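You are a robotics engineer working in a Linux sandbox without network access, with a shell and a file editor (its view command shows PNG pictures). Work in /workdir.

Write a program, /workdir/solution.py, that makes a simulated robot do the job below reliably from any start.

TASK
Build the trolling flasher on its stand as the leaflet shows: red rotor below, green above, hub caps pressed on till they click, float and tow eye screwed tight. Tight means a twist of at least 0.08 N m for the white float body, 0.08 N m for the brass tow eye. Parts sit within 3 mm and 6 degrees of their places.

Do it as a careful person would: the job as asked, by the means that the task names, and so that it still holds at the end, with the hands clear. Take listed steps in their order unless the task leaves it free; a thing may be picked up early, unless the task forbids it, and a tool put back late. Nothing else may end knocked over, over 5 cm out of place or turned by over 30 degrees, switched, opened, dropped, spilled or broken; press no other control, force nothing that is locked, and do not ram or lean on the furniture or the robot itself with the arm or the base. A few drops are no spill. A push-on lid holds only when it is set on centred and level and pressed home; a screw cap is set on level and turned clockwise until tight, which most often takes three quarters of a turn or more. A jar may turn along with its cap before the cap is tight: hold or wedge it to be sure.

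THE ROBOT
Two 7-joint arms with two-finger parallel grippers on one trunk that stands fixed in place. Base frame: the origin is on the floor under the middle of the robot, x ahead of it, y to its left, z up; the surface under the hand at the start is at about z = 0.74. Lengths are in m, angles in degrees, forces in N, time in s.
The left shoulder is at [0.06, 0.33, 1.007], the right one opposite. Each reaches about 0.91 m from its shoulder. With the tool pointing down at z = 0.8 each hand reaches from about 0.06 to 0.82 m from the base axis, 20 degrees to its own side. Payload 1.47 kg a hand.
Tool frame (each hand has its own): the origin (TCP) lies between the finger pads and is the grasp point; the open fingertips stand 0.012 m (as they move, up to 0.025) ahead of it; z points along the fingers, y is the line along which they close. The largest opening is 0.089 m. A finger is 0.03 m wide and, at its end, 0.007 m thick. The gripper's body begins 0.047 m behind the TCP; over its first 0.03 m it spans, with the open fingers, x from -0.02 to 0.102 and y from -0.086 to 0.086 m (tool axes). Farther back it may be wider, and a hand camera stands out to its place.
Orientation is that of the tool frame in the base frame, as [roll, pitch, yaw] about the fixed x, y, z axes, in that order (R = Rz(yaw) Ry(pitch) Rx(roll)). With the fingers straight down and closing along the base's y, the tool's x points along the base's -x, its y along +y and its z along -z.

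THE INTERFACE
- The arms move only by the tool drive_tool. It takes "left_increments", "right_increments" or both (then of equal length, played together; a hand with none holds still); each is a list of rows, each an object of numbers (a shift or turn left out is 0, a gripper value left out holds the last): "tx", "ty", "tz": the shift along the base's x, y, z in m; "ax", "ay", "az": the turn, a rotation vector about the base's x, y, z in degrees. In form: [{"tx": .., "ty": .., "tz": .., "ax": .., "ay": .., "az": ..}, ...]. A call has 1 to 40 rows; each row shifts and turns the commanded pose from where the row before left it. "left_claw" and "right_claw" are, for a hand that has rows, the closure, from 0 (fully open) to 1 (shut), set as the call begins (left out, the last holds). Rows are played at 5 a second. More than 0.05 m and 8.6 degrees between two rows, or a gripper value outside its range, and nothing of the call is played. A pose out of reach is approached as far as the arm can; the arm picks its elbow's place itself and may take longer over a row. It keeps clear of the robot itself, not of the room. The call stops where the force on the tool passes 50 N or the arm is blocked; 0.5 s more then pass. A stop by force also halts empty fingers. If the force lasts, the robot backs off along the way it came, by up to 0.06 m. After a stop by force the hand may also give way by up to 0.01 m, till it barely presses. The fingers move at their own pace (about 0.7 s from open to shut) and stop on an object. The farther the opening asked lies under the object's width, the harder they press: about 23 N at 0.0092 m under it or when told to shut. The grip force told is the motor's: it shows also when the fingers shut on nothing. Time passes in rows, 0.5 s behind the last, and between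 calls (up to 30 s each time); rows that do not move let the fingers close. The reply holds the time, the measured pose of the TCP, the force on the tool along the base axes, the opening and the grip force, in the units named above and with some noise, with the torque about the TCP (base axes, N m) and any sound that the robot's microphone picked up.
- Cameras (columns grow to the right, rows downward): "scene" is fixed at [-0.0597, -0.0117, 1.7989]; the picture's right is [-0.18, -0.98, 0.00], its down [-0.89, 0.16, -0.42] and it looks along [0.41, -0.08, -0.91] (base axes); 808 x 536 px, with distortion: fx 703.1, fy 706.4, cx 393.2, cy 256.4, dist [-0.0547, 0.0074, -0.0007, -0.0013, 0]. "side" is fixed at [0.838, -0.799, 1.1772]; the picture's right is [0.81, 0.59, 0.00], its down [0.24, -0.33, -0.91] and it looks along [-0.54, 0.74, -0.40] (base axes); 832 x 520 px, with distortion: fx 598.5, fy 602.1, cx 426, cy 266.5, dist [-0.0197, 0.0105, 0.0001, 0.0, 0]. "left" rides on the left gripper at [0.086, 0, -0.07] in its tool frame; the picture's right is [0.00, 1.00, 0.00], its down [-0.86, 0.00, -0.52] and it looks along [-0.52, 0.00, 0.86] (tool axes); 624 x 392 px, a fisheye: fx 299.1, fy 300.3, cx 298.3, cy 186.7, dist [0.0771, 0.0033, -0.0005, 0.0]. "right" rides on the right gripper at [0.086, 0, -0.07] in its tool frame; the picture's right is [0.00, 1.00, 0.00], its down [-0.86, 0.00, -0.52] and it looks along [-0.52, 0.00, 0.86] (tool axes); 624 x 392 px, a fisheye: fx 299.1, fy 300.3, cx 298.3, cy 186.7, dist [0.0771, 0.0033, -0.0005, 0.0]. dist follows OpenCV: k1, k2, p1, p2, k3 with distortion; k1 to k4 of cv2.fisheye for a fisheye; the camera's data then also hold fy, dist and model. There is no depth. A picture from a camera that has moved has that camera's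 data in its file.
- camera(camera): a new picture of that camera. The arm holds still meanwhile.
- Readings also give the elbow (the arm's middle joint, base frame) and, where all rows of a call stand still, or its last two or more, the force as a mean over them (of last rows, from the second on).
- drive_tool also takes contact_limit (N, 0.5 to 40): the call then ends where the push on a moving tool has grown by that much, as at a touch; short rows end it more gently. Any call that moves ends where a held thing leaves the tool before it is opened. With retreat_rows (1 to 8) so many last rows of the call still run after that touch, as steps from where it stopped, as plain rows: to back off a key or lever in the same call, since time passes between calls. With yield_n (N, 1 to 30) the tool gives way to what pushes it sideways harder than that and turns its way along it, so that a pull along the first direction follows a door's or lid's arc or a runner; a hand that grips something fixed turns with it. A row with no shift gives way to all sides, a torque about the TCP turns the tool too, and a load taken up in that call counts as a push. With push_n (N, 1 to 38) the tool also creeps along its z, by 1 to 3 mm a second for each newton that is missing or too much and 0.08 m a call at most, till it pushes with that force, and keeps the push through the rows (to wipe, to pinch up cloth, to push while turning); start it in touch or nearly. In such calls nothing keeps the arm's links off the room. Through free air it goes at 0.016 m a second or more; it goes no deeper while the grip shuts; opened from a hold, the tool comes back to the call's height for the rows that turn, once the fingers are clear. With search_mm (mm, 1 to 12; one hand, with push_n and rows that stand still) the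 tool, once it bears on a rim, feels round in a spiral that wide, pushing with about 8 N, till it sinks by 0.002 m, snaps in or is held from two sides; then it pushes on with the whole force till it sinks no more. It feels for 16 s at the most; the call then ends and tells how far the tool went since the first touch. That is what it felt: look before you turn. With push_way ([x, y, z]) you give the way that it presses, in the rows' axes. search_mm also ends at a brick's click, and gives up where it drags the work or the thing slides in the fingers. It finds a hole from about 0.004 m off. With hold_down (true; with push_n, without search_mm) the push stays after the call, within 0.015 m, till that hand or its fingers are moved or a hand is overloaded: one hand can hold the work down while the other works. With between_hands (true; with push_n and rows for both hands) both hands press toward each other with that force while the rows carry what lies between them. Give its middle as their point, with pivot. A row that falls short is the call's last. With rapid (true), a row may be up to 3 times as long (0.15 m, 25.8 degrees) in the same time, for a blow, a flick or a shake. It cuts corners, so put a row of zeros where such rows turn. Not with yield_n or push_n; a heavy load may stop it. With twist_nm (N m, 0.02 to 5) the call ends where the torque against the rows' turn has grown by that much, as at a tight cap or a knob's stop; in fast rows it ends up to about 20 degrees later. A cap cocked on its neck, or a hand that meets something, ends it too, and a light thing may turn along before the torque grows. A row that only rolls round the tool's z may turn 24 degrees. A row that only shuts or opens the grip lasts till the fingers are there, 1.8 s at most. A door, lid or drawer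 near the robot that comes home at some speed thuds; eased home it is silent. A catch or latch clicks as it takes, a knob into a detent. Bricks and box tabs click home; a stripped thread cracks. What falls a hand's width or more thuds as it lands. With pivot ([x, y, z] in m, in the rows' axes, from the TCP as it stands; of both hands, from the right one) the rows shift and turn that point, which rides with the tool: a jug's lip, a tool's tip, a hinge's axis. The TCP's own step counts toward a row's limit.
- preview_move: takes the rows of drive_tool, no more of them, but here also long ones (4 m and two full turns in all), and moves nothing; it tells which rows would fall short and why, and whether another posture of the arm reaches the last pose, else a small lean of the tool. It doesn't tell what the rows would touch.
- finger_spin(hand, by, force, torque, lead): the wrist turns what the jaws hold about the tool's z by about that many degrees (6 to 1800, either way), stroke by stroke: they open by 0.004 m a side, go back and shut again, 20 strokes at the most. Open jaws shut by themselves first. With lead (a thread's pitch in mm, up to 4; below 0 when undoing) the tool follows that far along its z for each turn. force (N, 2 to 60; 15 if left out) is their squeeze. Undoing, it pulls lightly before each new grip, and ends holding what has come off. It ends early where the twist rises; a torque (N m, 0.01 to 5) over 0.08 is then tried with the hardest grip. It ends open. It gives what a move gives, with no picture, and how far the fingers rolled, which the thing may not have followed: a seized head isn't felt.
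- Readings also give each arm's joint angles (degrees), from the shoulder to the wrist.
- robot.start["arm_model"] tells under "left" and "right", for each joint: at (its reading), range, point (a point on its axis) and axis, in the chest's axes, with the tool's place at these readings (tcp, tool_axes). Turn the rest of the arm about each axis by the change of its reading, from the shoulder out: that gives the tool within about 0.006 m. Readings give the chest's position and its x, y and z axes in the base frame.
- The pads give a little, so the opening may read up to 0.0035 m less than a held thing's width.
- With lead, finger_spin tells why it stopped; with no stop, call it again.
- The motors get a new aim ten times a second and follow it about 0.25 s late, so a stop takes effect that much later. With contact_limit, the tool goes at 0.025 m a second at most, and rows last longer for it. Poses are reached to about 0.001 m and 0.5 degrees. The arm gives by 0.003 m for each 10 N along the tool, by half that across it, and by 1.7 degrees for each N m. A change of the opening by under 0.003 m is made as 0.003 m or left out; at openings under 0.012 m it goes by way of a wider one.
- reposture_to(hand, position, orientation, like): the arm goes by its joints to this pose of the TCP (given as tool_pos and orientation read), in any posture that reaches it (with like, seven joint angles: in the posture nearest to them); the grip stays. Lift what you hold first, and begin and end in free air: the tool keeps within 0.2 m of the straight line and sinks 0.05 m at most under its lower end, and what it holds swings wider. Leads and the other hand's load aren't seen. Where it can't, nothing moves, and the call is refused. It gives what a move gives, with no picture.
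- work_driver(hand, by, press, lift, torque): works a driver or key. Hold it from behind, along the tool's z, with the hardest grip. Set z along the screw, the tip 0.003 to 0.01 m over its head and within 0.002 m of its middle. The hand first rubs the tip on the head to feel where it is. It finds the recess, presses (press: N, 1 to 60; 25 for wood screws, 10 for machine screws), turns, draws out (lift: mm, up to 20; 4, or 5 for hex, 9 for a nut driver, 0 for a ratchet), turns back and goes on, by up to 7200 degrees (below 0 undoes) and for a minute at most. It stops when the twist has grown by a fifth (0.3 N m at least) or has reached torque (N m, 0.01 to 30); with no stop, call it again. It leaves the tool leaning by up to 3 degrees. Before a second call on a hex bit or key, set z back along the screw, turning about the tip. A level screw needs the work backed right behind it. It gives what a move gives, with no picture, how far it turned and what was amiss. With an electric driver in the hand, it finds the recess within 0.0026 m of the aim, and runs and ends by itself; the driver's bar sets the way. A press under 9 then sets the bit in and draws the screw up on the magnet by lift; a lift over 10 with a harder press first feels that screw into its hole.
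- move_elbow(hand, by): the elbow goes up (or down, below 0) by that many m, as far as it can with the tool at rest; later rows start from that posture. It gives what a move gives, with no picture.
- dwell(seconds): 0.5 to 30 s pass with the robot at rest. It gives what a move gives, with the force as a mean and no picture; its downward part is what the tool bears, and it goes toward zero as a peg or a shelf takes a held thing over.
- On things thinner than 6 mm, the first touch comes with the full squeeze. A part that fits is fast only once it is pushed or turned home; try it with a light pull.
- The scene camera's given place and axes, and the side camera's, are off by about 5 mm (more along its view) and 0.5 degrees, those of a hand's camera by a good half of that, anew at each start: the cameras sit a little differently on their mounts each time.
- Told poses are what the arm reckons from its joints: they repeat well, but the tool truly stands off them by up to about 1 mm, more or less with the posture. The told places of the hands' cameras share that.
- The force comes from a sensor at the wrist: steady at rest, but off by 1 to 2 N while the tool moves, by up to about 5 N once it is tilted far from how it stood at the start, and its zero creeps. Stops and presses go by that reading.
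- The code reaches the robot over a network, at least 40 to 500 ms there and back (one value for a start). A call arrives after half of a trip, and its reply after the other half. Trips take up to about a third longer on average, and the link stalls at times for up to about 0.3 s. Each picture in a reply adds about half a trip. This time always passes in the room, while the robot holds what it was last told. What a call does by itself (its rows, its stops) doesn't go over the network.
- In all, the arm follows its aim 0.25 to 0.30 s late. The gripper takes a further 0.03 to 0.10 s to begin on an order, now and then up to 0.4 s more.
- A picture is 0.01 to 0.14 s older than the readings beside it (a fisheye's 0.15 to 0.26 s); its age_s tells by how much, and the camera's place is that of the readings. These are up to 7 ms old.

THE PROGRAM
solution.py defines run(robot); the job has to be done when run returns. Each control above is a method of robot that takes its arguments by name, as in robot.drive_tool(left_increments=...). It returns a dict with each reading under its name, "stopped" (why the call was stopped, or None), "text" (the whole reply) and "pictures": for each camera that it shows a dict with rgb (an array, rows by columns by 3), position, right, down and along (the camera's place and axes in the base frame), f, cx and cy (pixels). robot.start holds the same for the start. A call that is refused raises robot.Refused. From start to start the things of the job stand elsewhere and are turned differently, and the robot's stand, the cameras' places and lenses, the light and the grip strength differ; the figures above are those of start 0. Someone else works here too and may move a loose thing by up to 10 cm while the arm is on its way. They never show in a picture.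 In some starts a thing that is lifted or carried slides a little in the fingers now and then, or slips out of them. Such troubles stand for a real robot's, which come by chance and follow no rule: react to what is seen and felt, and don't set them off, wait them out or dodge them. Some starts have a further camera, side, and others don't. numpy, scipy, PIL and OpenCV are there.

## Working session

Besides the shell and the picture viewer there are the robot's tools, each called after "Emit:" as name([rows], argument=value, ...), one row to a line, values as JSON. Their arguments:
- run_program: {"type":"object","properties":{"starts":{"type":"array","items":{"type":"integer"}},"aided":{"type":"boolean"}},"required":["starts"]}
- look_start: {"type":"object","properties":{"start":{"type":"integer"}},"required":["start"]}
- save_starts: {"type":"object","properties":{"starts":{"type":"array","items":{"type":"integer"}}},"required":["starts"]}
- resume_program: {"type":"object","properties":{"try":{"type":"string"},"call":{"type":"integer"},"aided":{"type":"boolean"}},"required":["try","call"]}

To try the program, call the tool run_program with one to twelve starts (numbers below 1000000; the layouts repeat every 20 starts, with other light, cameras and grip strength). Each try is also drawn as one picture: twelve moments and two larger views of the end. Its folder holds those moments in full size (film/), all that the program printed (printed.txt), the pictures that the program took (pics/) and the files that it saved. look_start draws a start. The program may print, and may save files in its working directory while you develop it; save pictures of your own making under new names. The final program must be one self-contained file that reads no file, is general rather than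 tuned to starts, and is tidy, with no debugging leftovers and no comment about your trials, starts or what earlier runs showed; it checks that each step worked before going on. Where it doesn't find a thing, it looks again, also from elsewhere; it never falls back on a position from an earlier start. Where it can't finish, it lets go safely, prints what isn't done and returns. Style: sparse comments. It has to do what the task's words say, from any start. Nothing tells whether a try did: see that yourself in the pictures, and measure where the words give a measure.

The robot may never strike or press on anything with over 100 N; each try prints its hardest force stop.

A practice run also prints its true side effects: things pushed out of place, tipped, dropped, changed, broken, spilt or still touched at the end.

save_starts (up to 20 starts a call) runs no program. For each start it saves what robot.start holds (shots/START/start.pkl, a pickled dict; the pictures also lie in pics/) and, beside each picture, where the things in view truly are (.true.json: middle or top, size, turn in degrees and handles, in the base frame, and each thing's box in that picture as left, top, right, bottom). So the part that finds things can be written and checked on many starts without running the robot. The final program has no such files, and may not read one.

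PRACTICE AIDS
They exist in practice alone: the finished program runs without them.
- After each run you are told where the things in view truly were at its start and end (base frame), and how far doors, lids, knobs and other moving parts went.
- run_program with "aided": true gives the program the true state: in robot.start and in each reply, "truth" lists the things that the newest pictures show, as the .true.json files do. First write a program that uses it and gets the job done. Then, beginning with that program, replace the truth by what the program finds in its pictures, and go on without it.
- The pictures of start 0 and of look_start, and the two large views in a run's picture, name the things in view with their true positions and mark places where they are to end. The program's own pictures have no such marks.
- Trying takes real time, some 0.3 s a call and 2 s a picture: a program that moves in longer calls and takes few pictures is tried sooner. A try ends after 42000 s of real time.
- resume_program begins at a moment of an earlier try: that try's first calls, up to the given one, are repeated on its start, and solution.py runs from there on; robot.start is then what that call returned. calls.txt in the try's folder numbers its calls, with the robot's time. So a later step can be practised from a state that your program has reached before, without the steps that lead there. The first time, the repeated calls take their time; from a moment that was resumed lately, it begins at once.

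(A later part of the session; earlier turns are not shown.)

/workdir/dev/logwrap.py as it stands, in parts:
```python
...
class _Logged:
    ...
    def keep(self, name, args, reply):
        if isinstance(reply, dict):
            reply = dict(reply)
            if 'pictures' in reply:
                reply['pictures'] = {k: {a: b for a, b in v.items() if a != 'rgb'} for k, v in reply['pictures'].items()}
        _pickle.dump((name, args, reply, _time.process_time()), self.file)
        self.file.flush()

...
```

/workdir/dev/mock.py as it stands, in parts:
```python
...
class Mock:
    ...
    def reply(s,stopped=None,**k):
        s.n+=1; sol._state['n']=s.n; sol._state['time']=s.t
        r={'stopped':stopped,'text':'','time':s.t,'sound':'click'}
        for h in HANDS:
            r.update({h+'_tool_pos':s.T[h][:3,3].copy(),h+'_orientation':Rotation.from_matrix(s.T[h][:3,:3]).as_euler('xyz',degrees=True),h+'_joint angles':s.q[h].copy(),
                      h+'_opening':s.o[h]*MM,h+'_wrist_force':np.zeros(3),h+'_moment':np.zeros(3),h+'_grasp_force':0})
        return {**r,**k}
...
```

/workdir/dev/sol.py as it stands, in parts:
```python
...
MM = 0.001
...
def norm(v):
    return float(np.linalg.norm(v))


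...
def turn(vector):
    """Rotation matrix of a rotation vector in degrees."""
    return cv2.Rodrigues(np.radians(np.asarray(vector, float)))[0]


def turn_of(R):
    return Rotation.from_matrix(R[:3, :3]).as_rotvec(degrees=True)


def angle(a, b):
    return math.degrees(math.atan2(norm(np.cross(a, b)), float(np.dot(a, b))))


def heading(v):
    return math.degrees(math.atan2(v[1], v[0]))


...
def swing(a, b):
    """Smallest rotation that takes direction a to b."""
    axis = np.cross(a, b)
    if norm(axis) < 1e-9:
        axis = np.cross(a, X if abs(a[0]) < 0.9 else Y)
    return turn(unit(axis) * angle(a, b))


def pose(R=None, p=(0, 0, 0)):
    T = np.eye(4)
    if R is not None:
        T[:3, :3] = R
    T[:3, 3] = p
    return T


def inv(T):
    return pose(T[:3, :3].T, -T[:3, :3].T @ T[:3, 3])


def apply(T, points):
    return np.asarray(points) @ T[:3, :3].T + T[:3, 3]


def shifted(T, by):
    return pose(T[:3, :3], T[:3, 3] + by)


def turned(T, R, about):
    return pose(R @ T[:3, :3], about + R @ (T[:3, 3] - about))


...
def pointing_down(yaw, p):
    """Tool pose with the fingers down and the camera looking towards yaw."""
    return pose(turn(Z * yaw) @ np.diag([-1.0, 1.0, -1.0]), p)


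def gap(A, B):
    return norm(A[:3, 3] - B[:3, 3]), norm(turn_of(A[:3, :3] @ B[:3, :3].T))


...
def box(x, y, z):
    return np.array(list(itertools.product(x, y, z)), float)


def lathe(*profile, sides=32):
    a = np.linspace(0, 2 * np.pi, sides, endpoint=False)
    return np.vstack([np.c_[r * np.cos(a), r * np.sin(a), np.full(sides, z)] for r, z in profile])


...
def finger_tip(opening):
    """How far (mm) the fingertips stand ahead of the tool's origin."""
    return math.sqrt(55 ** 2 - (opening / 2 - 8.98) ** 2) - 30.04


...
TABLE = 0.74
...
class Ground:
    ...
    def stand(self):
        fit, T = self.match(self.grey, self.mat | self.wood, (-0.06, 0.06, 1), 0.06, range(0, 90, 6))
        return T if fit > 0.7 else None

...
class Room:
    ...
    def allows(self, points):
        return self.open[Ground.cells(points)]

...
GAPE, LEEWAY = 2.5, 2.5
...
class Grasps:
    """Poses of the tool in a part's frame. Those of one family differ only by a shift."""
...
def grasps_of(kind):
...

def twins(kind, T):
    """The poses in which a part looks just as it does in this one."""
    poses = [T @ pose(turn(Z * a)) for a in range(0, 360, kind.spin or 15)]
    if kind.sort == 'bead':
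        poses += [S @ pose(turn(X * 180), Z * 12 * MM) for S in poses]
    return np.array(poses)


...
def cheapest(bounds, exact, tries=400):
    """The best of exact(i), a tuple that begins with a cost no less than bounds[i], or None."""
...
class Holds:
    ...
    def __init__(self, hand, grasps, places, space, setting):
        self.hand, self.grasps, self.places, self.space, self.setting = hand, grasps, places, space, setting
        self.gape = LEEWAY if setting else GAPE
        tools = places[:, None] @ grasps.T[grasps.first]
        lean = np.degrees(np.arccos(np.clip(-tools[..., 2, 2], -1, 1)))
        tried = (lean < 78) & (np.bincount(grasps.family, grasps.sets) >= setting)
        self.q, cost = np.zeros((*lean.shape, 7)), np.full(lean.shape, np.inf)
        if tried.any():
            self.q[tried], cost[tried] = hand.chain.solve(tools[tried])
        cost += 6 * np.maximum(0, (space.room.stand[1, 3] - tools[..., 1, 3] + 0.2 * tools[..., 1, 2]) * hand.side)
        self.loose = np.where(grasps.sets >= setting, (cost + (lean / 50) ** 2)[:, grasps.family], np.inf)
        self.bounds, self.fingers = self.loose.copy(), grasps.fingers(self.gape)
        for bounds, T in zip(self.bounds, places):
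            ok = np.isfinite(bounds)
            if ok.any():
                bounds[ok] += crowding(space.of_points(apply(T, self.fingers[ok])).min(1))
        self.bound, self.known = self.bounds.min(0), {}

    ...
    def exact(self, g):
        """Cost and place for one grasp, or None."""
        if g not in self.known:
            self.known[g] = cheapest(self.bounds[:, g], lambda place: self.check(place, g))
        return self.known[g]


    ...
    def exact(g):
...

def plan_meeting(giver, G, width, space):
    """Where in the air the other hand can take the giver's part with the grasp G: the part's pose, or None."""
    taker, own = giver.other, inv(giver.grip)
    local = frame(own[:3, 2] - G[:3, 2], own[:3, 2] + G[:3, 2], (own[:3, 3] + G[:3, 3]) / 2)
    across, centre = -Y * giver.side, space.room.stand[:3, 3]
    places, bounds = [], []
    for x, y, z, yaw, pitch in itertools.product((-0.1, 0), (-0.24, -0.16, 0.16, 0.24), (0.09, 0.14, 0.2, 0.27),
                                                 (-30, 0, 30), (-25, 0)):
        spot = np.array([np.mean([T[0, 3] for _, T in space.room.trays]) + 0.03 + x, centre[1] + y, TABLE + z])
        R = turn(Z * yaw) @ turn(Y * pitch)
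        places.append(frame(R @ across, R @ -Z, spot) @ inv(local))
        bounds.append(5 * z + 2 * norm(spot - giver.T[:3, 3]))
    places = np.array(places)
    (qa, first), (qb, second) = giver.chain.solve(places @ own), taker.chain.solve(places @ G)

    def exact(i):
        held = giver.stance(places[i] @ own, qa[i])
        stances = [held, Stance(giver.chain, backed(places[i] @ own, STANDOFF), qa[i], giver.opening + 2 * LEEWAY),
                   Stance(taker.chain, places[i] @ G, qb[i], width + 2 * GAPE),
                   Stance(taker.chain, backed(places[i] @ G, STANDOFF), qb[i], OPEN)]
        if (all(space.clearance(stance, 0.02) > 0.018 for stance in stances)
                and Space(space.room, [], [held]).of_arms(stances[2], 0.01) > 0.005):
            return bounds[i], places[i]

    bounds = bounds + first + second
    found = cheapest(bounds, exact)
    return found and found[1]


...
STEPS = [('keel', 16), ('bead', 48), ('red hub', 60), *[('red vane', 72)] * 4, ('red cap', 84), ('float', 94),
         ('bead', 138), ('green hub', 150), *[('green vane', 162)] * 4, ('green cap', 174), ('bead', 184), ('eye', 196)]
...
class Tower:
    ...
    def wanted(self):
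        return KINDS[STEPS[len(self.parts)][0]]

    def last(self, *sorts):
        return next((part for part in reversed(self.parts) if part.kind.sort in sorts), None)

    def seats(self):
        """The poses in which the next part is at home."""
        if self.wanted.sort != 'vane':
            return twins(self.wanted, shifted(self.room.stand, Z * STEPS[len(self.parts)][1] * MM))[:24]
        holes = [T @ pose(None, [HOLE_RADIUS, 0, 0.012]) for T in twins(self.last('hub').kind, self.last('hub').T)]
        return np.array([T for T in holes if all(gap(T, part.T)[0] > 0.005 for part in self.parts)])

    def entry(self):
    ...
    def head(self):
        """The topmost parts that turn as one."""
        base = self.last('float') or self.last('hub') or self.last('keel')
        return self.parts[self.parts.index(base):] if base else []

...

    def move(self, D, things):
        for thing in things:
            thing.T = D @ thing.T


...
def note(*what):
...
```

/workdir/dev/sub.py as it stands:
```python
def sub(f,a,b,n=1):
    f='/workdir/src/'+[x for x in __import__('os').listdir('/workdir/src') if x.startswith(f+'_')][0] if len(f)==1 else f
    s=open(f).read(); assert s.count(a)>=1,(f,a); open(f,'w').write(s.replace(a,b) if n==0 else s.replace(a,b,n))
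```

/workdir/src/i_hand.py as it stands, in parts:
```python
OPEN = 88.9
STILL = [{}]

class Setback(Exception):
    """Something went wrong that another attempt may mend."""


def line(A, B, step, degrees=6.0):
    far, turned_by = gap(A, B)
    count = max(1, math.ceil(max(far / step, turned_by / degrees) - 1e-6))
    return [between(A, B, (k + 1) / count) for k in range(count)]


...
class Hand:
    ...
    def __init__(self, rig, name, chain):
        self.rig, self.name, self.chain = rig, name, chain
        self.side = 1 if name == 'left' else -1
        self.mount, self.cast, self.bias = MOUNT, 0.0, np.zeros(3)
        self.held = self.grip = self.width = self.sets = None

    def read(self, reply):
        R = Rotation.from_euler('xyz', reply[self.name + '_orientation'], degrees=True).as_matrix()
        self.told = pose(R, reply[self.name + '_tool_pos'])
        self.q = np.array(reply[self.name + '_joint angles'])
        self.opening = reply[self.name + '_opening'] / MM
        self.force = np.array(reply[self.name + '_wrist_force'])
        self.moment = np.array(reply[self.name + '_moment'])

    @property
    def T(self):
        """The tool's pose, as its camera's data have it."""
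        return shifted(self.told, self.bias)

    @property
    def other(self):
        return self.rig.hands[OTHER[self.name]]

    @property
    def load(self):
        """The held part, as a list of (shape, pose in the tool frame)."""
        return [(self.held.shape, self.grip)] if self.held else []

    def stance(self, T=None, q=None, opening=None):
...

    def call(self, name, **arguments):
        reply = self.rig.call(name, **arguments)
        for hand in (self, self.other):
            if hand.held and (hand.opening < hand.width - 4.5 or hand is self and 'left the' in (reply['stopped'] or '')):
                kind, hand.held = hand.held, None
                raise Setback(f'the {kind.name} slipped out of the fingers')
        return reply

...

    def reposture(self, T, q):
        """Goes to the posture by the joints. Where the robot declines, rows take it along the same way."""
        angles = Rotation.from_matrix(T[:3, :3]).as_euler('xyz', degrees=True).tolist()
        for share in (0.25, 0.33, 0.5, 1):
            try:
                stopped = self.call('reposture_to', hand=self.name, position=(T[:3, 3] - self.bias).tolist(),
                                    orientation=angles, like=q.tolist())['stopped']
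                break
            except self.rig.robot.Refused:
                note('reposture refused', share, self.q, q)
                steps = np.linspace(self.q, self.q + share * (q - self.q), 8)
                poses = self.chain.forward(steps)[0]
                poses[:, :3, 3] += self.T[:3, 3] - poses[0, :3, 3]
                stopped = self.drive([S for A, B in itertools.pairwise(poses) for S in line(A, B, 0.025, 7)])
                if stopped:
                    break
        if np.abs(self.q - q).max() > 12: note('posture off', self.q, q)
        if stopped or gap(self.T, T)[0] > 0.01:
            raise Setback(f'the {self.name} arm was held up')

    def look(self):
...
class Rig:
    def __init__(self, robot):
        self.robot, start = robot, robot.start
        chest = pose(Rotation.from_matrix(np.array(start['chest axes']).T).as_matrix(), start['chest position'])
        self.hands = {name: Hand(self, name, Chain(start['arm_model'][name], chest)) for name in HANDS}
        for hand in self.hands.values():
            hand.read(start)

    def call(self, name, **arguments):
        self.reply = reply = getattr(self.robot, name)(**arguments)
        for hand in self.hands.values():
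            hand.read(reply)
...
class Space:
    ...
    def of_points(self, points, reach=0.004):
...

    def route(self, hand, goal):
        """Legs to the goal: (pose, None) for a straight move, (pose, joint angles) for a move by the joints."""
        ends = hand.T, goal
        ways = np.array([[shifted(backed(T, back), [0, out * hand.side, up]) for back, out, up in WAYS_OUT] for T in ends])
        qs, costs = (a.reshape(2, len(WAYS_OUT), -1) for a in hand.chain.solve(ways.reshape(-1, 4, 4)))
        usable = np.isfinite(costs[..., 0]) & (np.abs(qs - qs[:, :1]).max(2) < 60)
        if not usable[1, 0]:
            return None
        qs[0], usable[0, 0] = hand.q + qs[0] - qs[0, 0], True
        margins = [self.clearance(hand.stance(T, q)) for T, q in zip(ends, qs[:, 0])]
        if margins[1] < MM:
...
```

View /workdir/tmp/m.jpg

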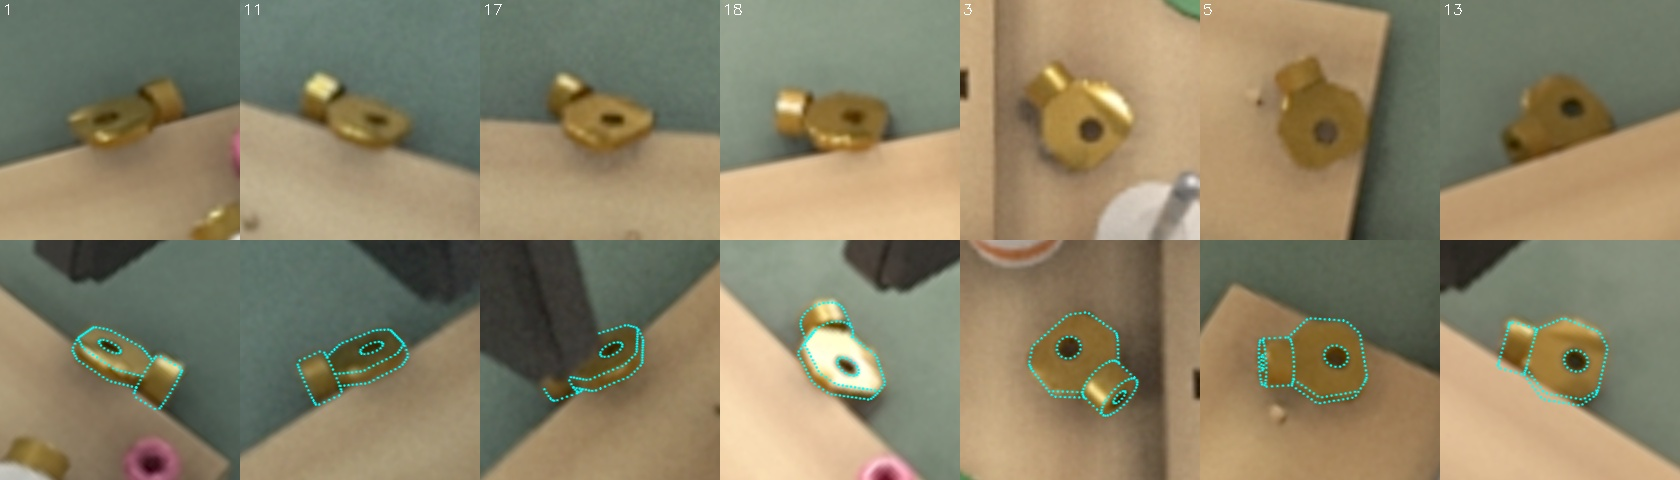

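```bash
cd /workdir; cp -r src tmp/src_c5; cat > tmp/ed.py <<'E'
import sys; sys.path.insert(0,'dev')
from sub import sub
# ---- hand
sub('i','''class Setback(Exception):
    """Something went wrong that another attempt may mend."""
''','''class Setback(Exception):
    """Something went wrong that another attempt may mend."""


class Lost(Setback):
    """Things no longer lie where they were seen."""
''')
sub('i',"""        self.held = self.grip = self.width = self.sets = None
""","""        self.held = self.grip = self.width = self.sets = self.sent = None
        self.failed = []
""")
sub('i','''    @property
    def other(self):''','''    @property
    def order(self):
        """The pose that the arm has been told to keep. Rows count from here."""
        return shifted(self.sent, self.bias)

    @property
    def other(self):''')
s=open('src/i_hand.py').read()
a=s.index("    def call(self, name, **arguments):\n        reply = self.rig.call"); b=s.index("    def reposture(self, T, q):")
s=s[:a]+'''    def call(self, name, path, **arguments):
        """Makes a call that moves along the path. Returns why it was stopped, if it was."""
        stopped = self.rig.call(name, **arguments)['stopped'] or ''
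        if stopped: note('stopped', self.name, stopped[:150], self.force, self.moment)
        if "row's line" in stopped:
            fine = path[:1] + [S for A, B in itertools.pairwise(path) for S in line(A, B, 0.3 * MM, 0.3)]
            self.sent = shifted(min(fine, key=lambda S: np.dot(gap(S, self.T), (1 / MM, 1))), -self.bias)
        else:
            self.sent = self.told if stopped or 'push_n' in arguments else shifted(path[-1], -self.bias)
        for hand in (self, self.other):
            if hand.held and (hand.opening < min(hand.width / 2, 1) or hand is self and 'left the' in stopped):
                kind, hand.held = hand.held, None
                raise Lost(f'the {kind.name} slipped out of the fingers')
        return stopped

    def drive(self, poses, opening=None, rest=0, **options):
        """Goes through the poses. Returns why it was stopped, if it was."""
        poses = [self.order, *poses]
        rows = [dict(zip(('tx', 'ty', 'tz', 'ax', 'ay', 'az'), np.r_[B[:3, 3] - A[:3, 3], turn_of(B @ inv(A))].tolist()))
                for A, B in itertools.pairwise(poses)] + STILL * rest
        poses += poses[-1:] * rest
        if opening is not None:
            options[self.name + '_claw'] = float(np.clip(1 - opening / OPEN, 0, 1))
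        for k in range(0, len(rows), 40):
            stopped = self.call('drive_tool', poses[k:k + 41], **{self.name + '_increments': rows[k:k + 40]}, **options)
            if stopped:
                return stopped
        return ''

    def feel(self, goal, step, limit):
        """A straight move that ends at a touch. Tells whether there was one."""
        return bool(self.drive(line(self.order, goal, step), contact_limit=limit))

    def glide(self, goal):
        """A straight move through free air."""
        for leeway in (0.002, 0.006):
            if self.drive(line(self.order, goal, 0.025, 8)):
                break
            if gap(self.T, goal)[0] < leeway:
                return
            note('glide off', (self.T[:3, 3] - goal[:3, 3]) / MM, self.force)
            self.sent = self.told
        raise Lost(f'the {self.name} arm was held up')

    def jaws(self, opening):
        self.drive([], opening, rest=1)

    def let_go(self, opening=None):
        self.held = None
        self.jaws(opening or max(self.width, self.opening) + 2 * LEEWAY)

'''+s[b:]
open('src/i_hand.py','w').write(s)
sub('i',"""                stopped = self.call('reposture_to', hand=self.name, position=(T[:3, 3] - self.bias).tolist(),
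                                    orientation=angles, like=q.tolist())['stopped']
""","""                stopped = self.call('reposture_to', [T], hand=self.name, position=(T[:3, 3] - self.bias).tolist(),
                                    orientation=angles, like=q.tolist())
""")
sub('i',"""                poses[:, :3, 3] += self.T[:3, 3] - poses[0, :3, 3]
""","""                poses[:, :3, 3] += self.order[:3, 3] - poses[0, :3, 3]
""")
sub('i',"""        if stopped or gap(self.T, T)[0] > 0.01:
            raise Setback(""","""        if stopped or gap(self.T, T)[0] > 0.01:
            self.sent = self.told
            raise Setback(""")
sub('i',"""        for hand in self.hands.values():
            hand.read(start)

    def call(self, name, **arguments):
        self.reply = reply = getattr(self.robot, name)(**arguments)
""","""        self.sounds = ''
        for hand in self.hands.values():
            hand.read(start)
            hand.sent = hand.told

    def call(self, name, **arguments):
        self.reply = reply = getattr(self.robot, name)(**arguments)
        self.sounds += str(reply.get('heard', ''))
        if 'heard' in reply: note('heard', reply['heard'])
""")
sub('i','''    def route(self, hand, goal):''','''    def open_spots(self):
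        """The places on the table or a tray, one for each hand, with the most level room round them."""
        middle = self.room.stand[:3, 3]
        spots = middle + box(np.arange(-0.25, 0.1, 0.015), np.arange(-0.45, 0.46, 0.015), (0, 0.012))
        spots = spots[(spots[:, 0] > 0.28) & (np.abs(spots[:, 1] - middle[1]) > 0.13)]
        level, room = np.ones(len(spots), bool), -0.06 * np.linalg.norm(spots - middle, axis=1)
        for radius in np.arange(0.01, 0.085, 0.01):
            ring = spots[level, None] + lathe((radius, 0.006), sides=20)
            level[level] = ((np.abs(self.of_points(ring, 0.007) - 0.006) < MM) & self.room.allows(ring)).all(1)
            room += 0.01 * level
        return [spots[np.where((spots[:, 1] > middle[1]) == left, room, -1).argmax()] for left in (True, False)]

    def route(self, hand, goal):''')
# ---- plan
sub('j','''def twins(kind, T):
    """The poses in which a part looks just as it does in this one."""
    poses = [T @ pose(turn(Z * a)) for a in range(0, 360, kind.spin or 15)]
''','''def rough_grasps(kind, T):
    """Grasps from above on whatever sticks out farthest. They only serve to move a part into the open."""
    rows = []
    for yaw in range(0, 360, 10):
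        R = (inv(T) @ pointing_down(yaw, Z))[:3, :3]
        cloud, core = kind.shape.cloud @ R / MM, kind.core @ R / MM
        for x, tip in itertools.product(core[0] + np.arange(-16, 17, 4), cloud[:, 2].max() - np.array([1.2, 3, 6, 13.5])):
            inside = cloud[(np.abs(cloud[:, 0] - x) < 15) & (cloud[:, 2] < tip)]
            if len(inside) > 5 and cloud[:, 2].min() > tip - 60:
                low, high = inside[:, 1].min(), inside[:, 1].max()
                these, those = (inside[np.abs(inside[:, 1] - y) < 1][:, ::2] for y in (low, high))
                askew = np.linalg.norm(these[:, None] - those, axis=2).min() / (high - low + 1)
                if askew < 0.5 and high - low < 70:
                    G = pose(R, R @ [x, (low + high) / 2, tip - finger_tip(high - low)] * MM)
                    rim = min(min(tip - side[:, 1].min(), 15 - np.abs(side[:, 0] - x).min()) for side in (these, those))
                    lever = abs((these[:, 0].mean() + those[:, 0].mean()) / 2 - core[0])
                    rows.append((G, high - low, 8 * askew + 5 / (rim + 0.5) + lever / 10, False, yaw))
    return Grasps(rows) if rows else grasps_of(kind)


def rests(kind, up, spots, drop):
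    """Poses of a part that hangs with `up` upward a little over the spots."""
    turns = [turn(Z * yaw) @ swing(up, Z) for yaw in range(0, 360, 30)]
    height = drop - ((kind.shape.vertices - kind.shape.middle) @ up).min()
    return np.array([pose(R, spot + Z * height - R @ kind.shape.middle) for spot in spots for R in turns])


def twins(kind, T):
    """The poses in which a part looks just as it does in this one."""
    poses = [T @ pose(turn(Z * a)) for a in range(0, 360, kind.spin or 15)]
''')
sub('j',"""        self.loose = np.where(grasps.sets >= setting""","""        for T in () if setting else hand.failed:
            cost += 2.5 * ((tools[..., :3, :3] * T[:3, :3]).sum((2, 3)) > 2.85)
        self.loose = np.where(grasps.sets >= setting""")
sub('j','''def plan_meeting(giver''','''def plan_lift(starts):
    """Like plan_pick, for a part that only has to be lifted."""
    plans = []
    for hand, start in starts.items():
        def lifted(g):
            first = start.exact(g)
            return first and (start.grasps.cost[g] + first[0], hand, g, first[1], False)

        plans.append(cheapest(start.grasps.cost + start.bound, lifted))
    return min((plan for plan in plans if plan), key=lambda plan: plan[0], default=None)


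def plan_meeting(giver''')
# ---- tower
sub('k',"""        if self.wanted.sort != 'vane':
            return twins(self.wanted, shifted(self.room.stand, Z * STEPS[len(self.parts)][1] * MM))[:24]
""","""        if self.wanted.sort != 'vane':
            seat = shifted(self.room.stand, Z * STEPS[len(self.parts)][1] * MM)
            step = self.wanted.spin if self.wanted.sort in ('keel', 'hub') else 15
            return np.array([seat @ pose(turn(Z * a)) for a in range(0, 360, step)])
""")
sub('k','''    def last(self, *sorts):''','''    def needs(self, kind):
        return sum(name == kind.name for name, _ in STEPS[len(self.parts):])

    def last(self, *sorts):''')
sub('k','''    def move(self, D, things):
        for thing in things:
            thing.T = D @ thing.T
''','''    def move(self, D):
        for part in self.parts:
            part.T = D @ part.T
        self.room.stand = D @ self.room.stand

    def follow(self, D):
        """Takes over how a sighting found the top of the tower shifted, and an open rotor spun."""
        centre = np.r_[self.room.stand[:2, 3], TABLE + STEPS[len(self.parts) - 1][1] * MM]
        for part in self.head() if self.parts and self.parts[-1].kind.sort in ('hub', 'vane') else ():
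            part.T = turned(part.T, turn(Z * heading(D[:3, 0])), centre)
        self.move(pose(None, (apply(D, centre) - centre) * [1, 1, 0]))


def sits(kind, T, seat):
    """Whether a part in this pose is at home on the seat."""
    if kind.sort == 'bead' and T[2, 2] < 0:
        T = twins(kind, T)[-1]
    x, y, z = apply(inv(seat), T[:3, 3])
    askew = gap(T, seat)[1] if kind.sort in ('keel', 'vane') else angle(T[:3, 2], seat[:3, 2])
    return abs(z) < 2.5 * MM and math.hypot(x, y) < 3.5 * MM and askew < 6
''')
E
python tmp/ed.py; sed -i "s/^        ends = hand.T, goal$/        ends = hand.T, goal/" src/i_hand.py; grep -n "close_in" src/*
```

```text
src/l_job.py:194:            hand.close_in(goal, 0.8 * MM)
src/l_job.py:326:        hand.close_in(above(entry + 0.003))
```

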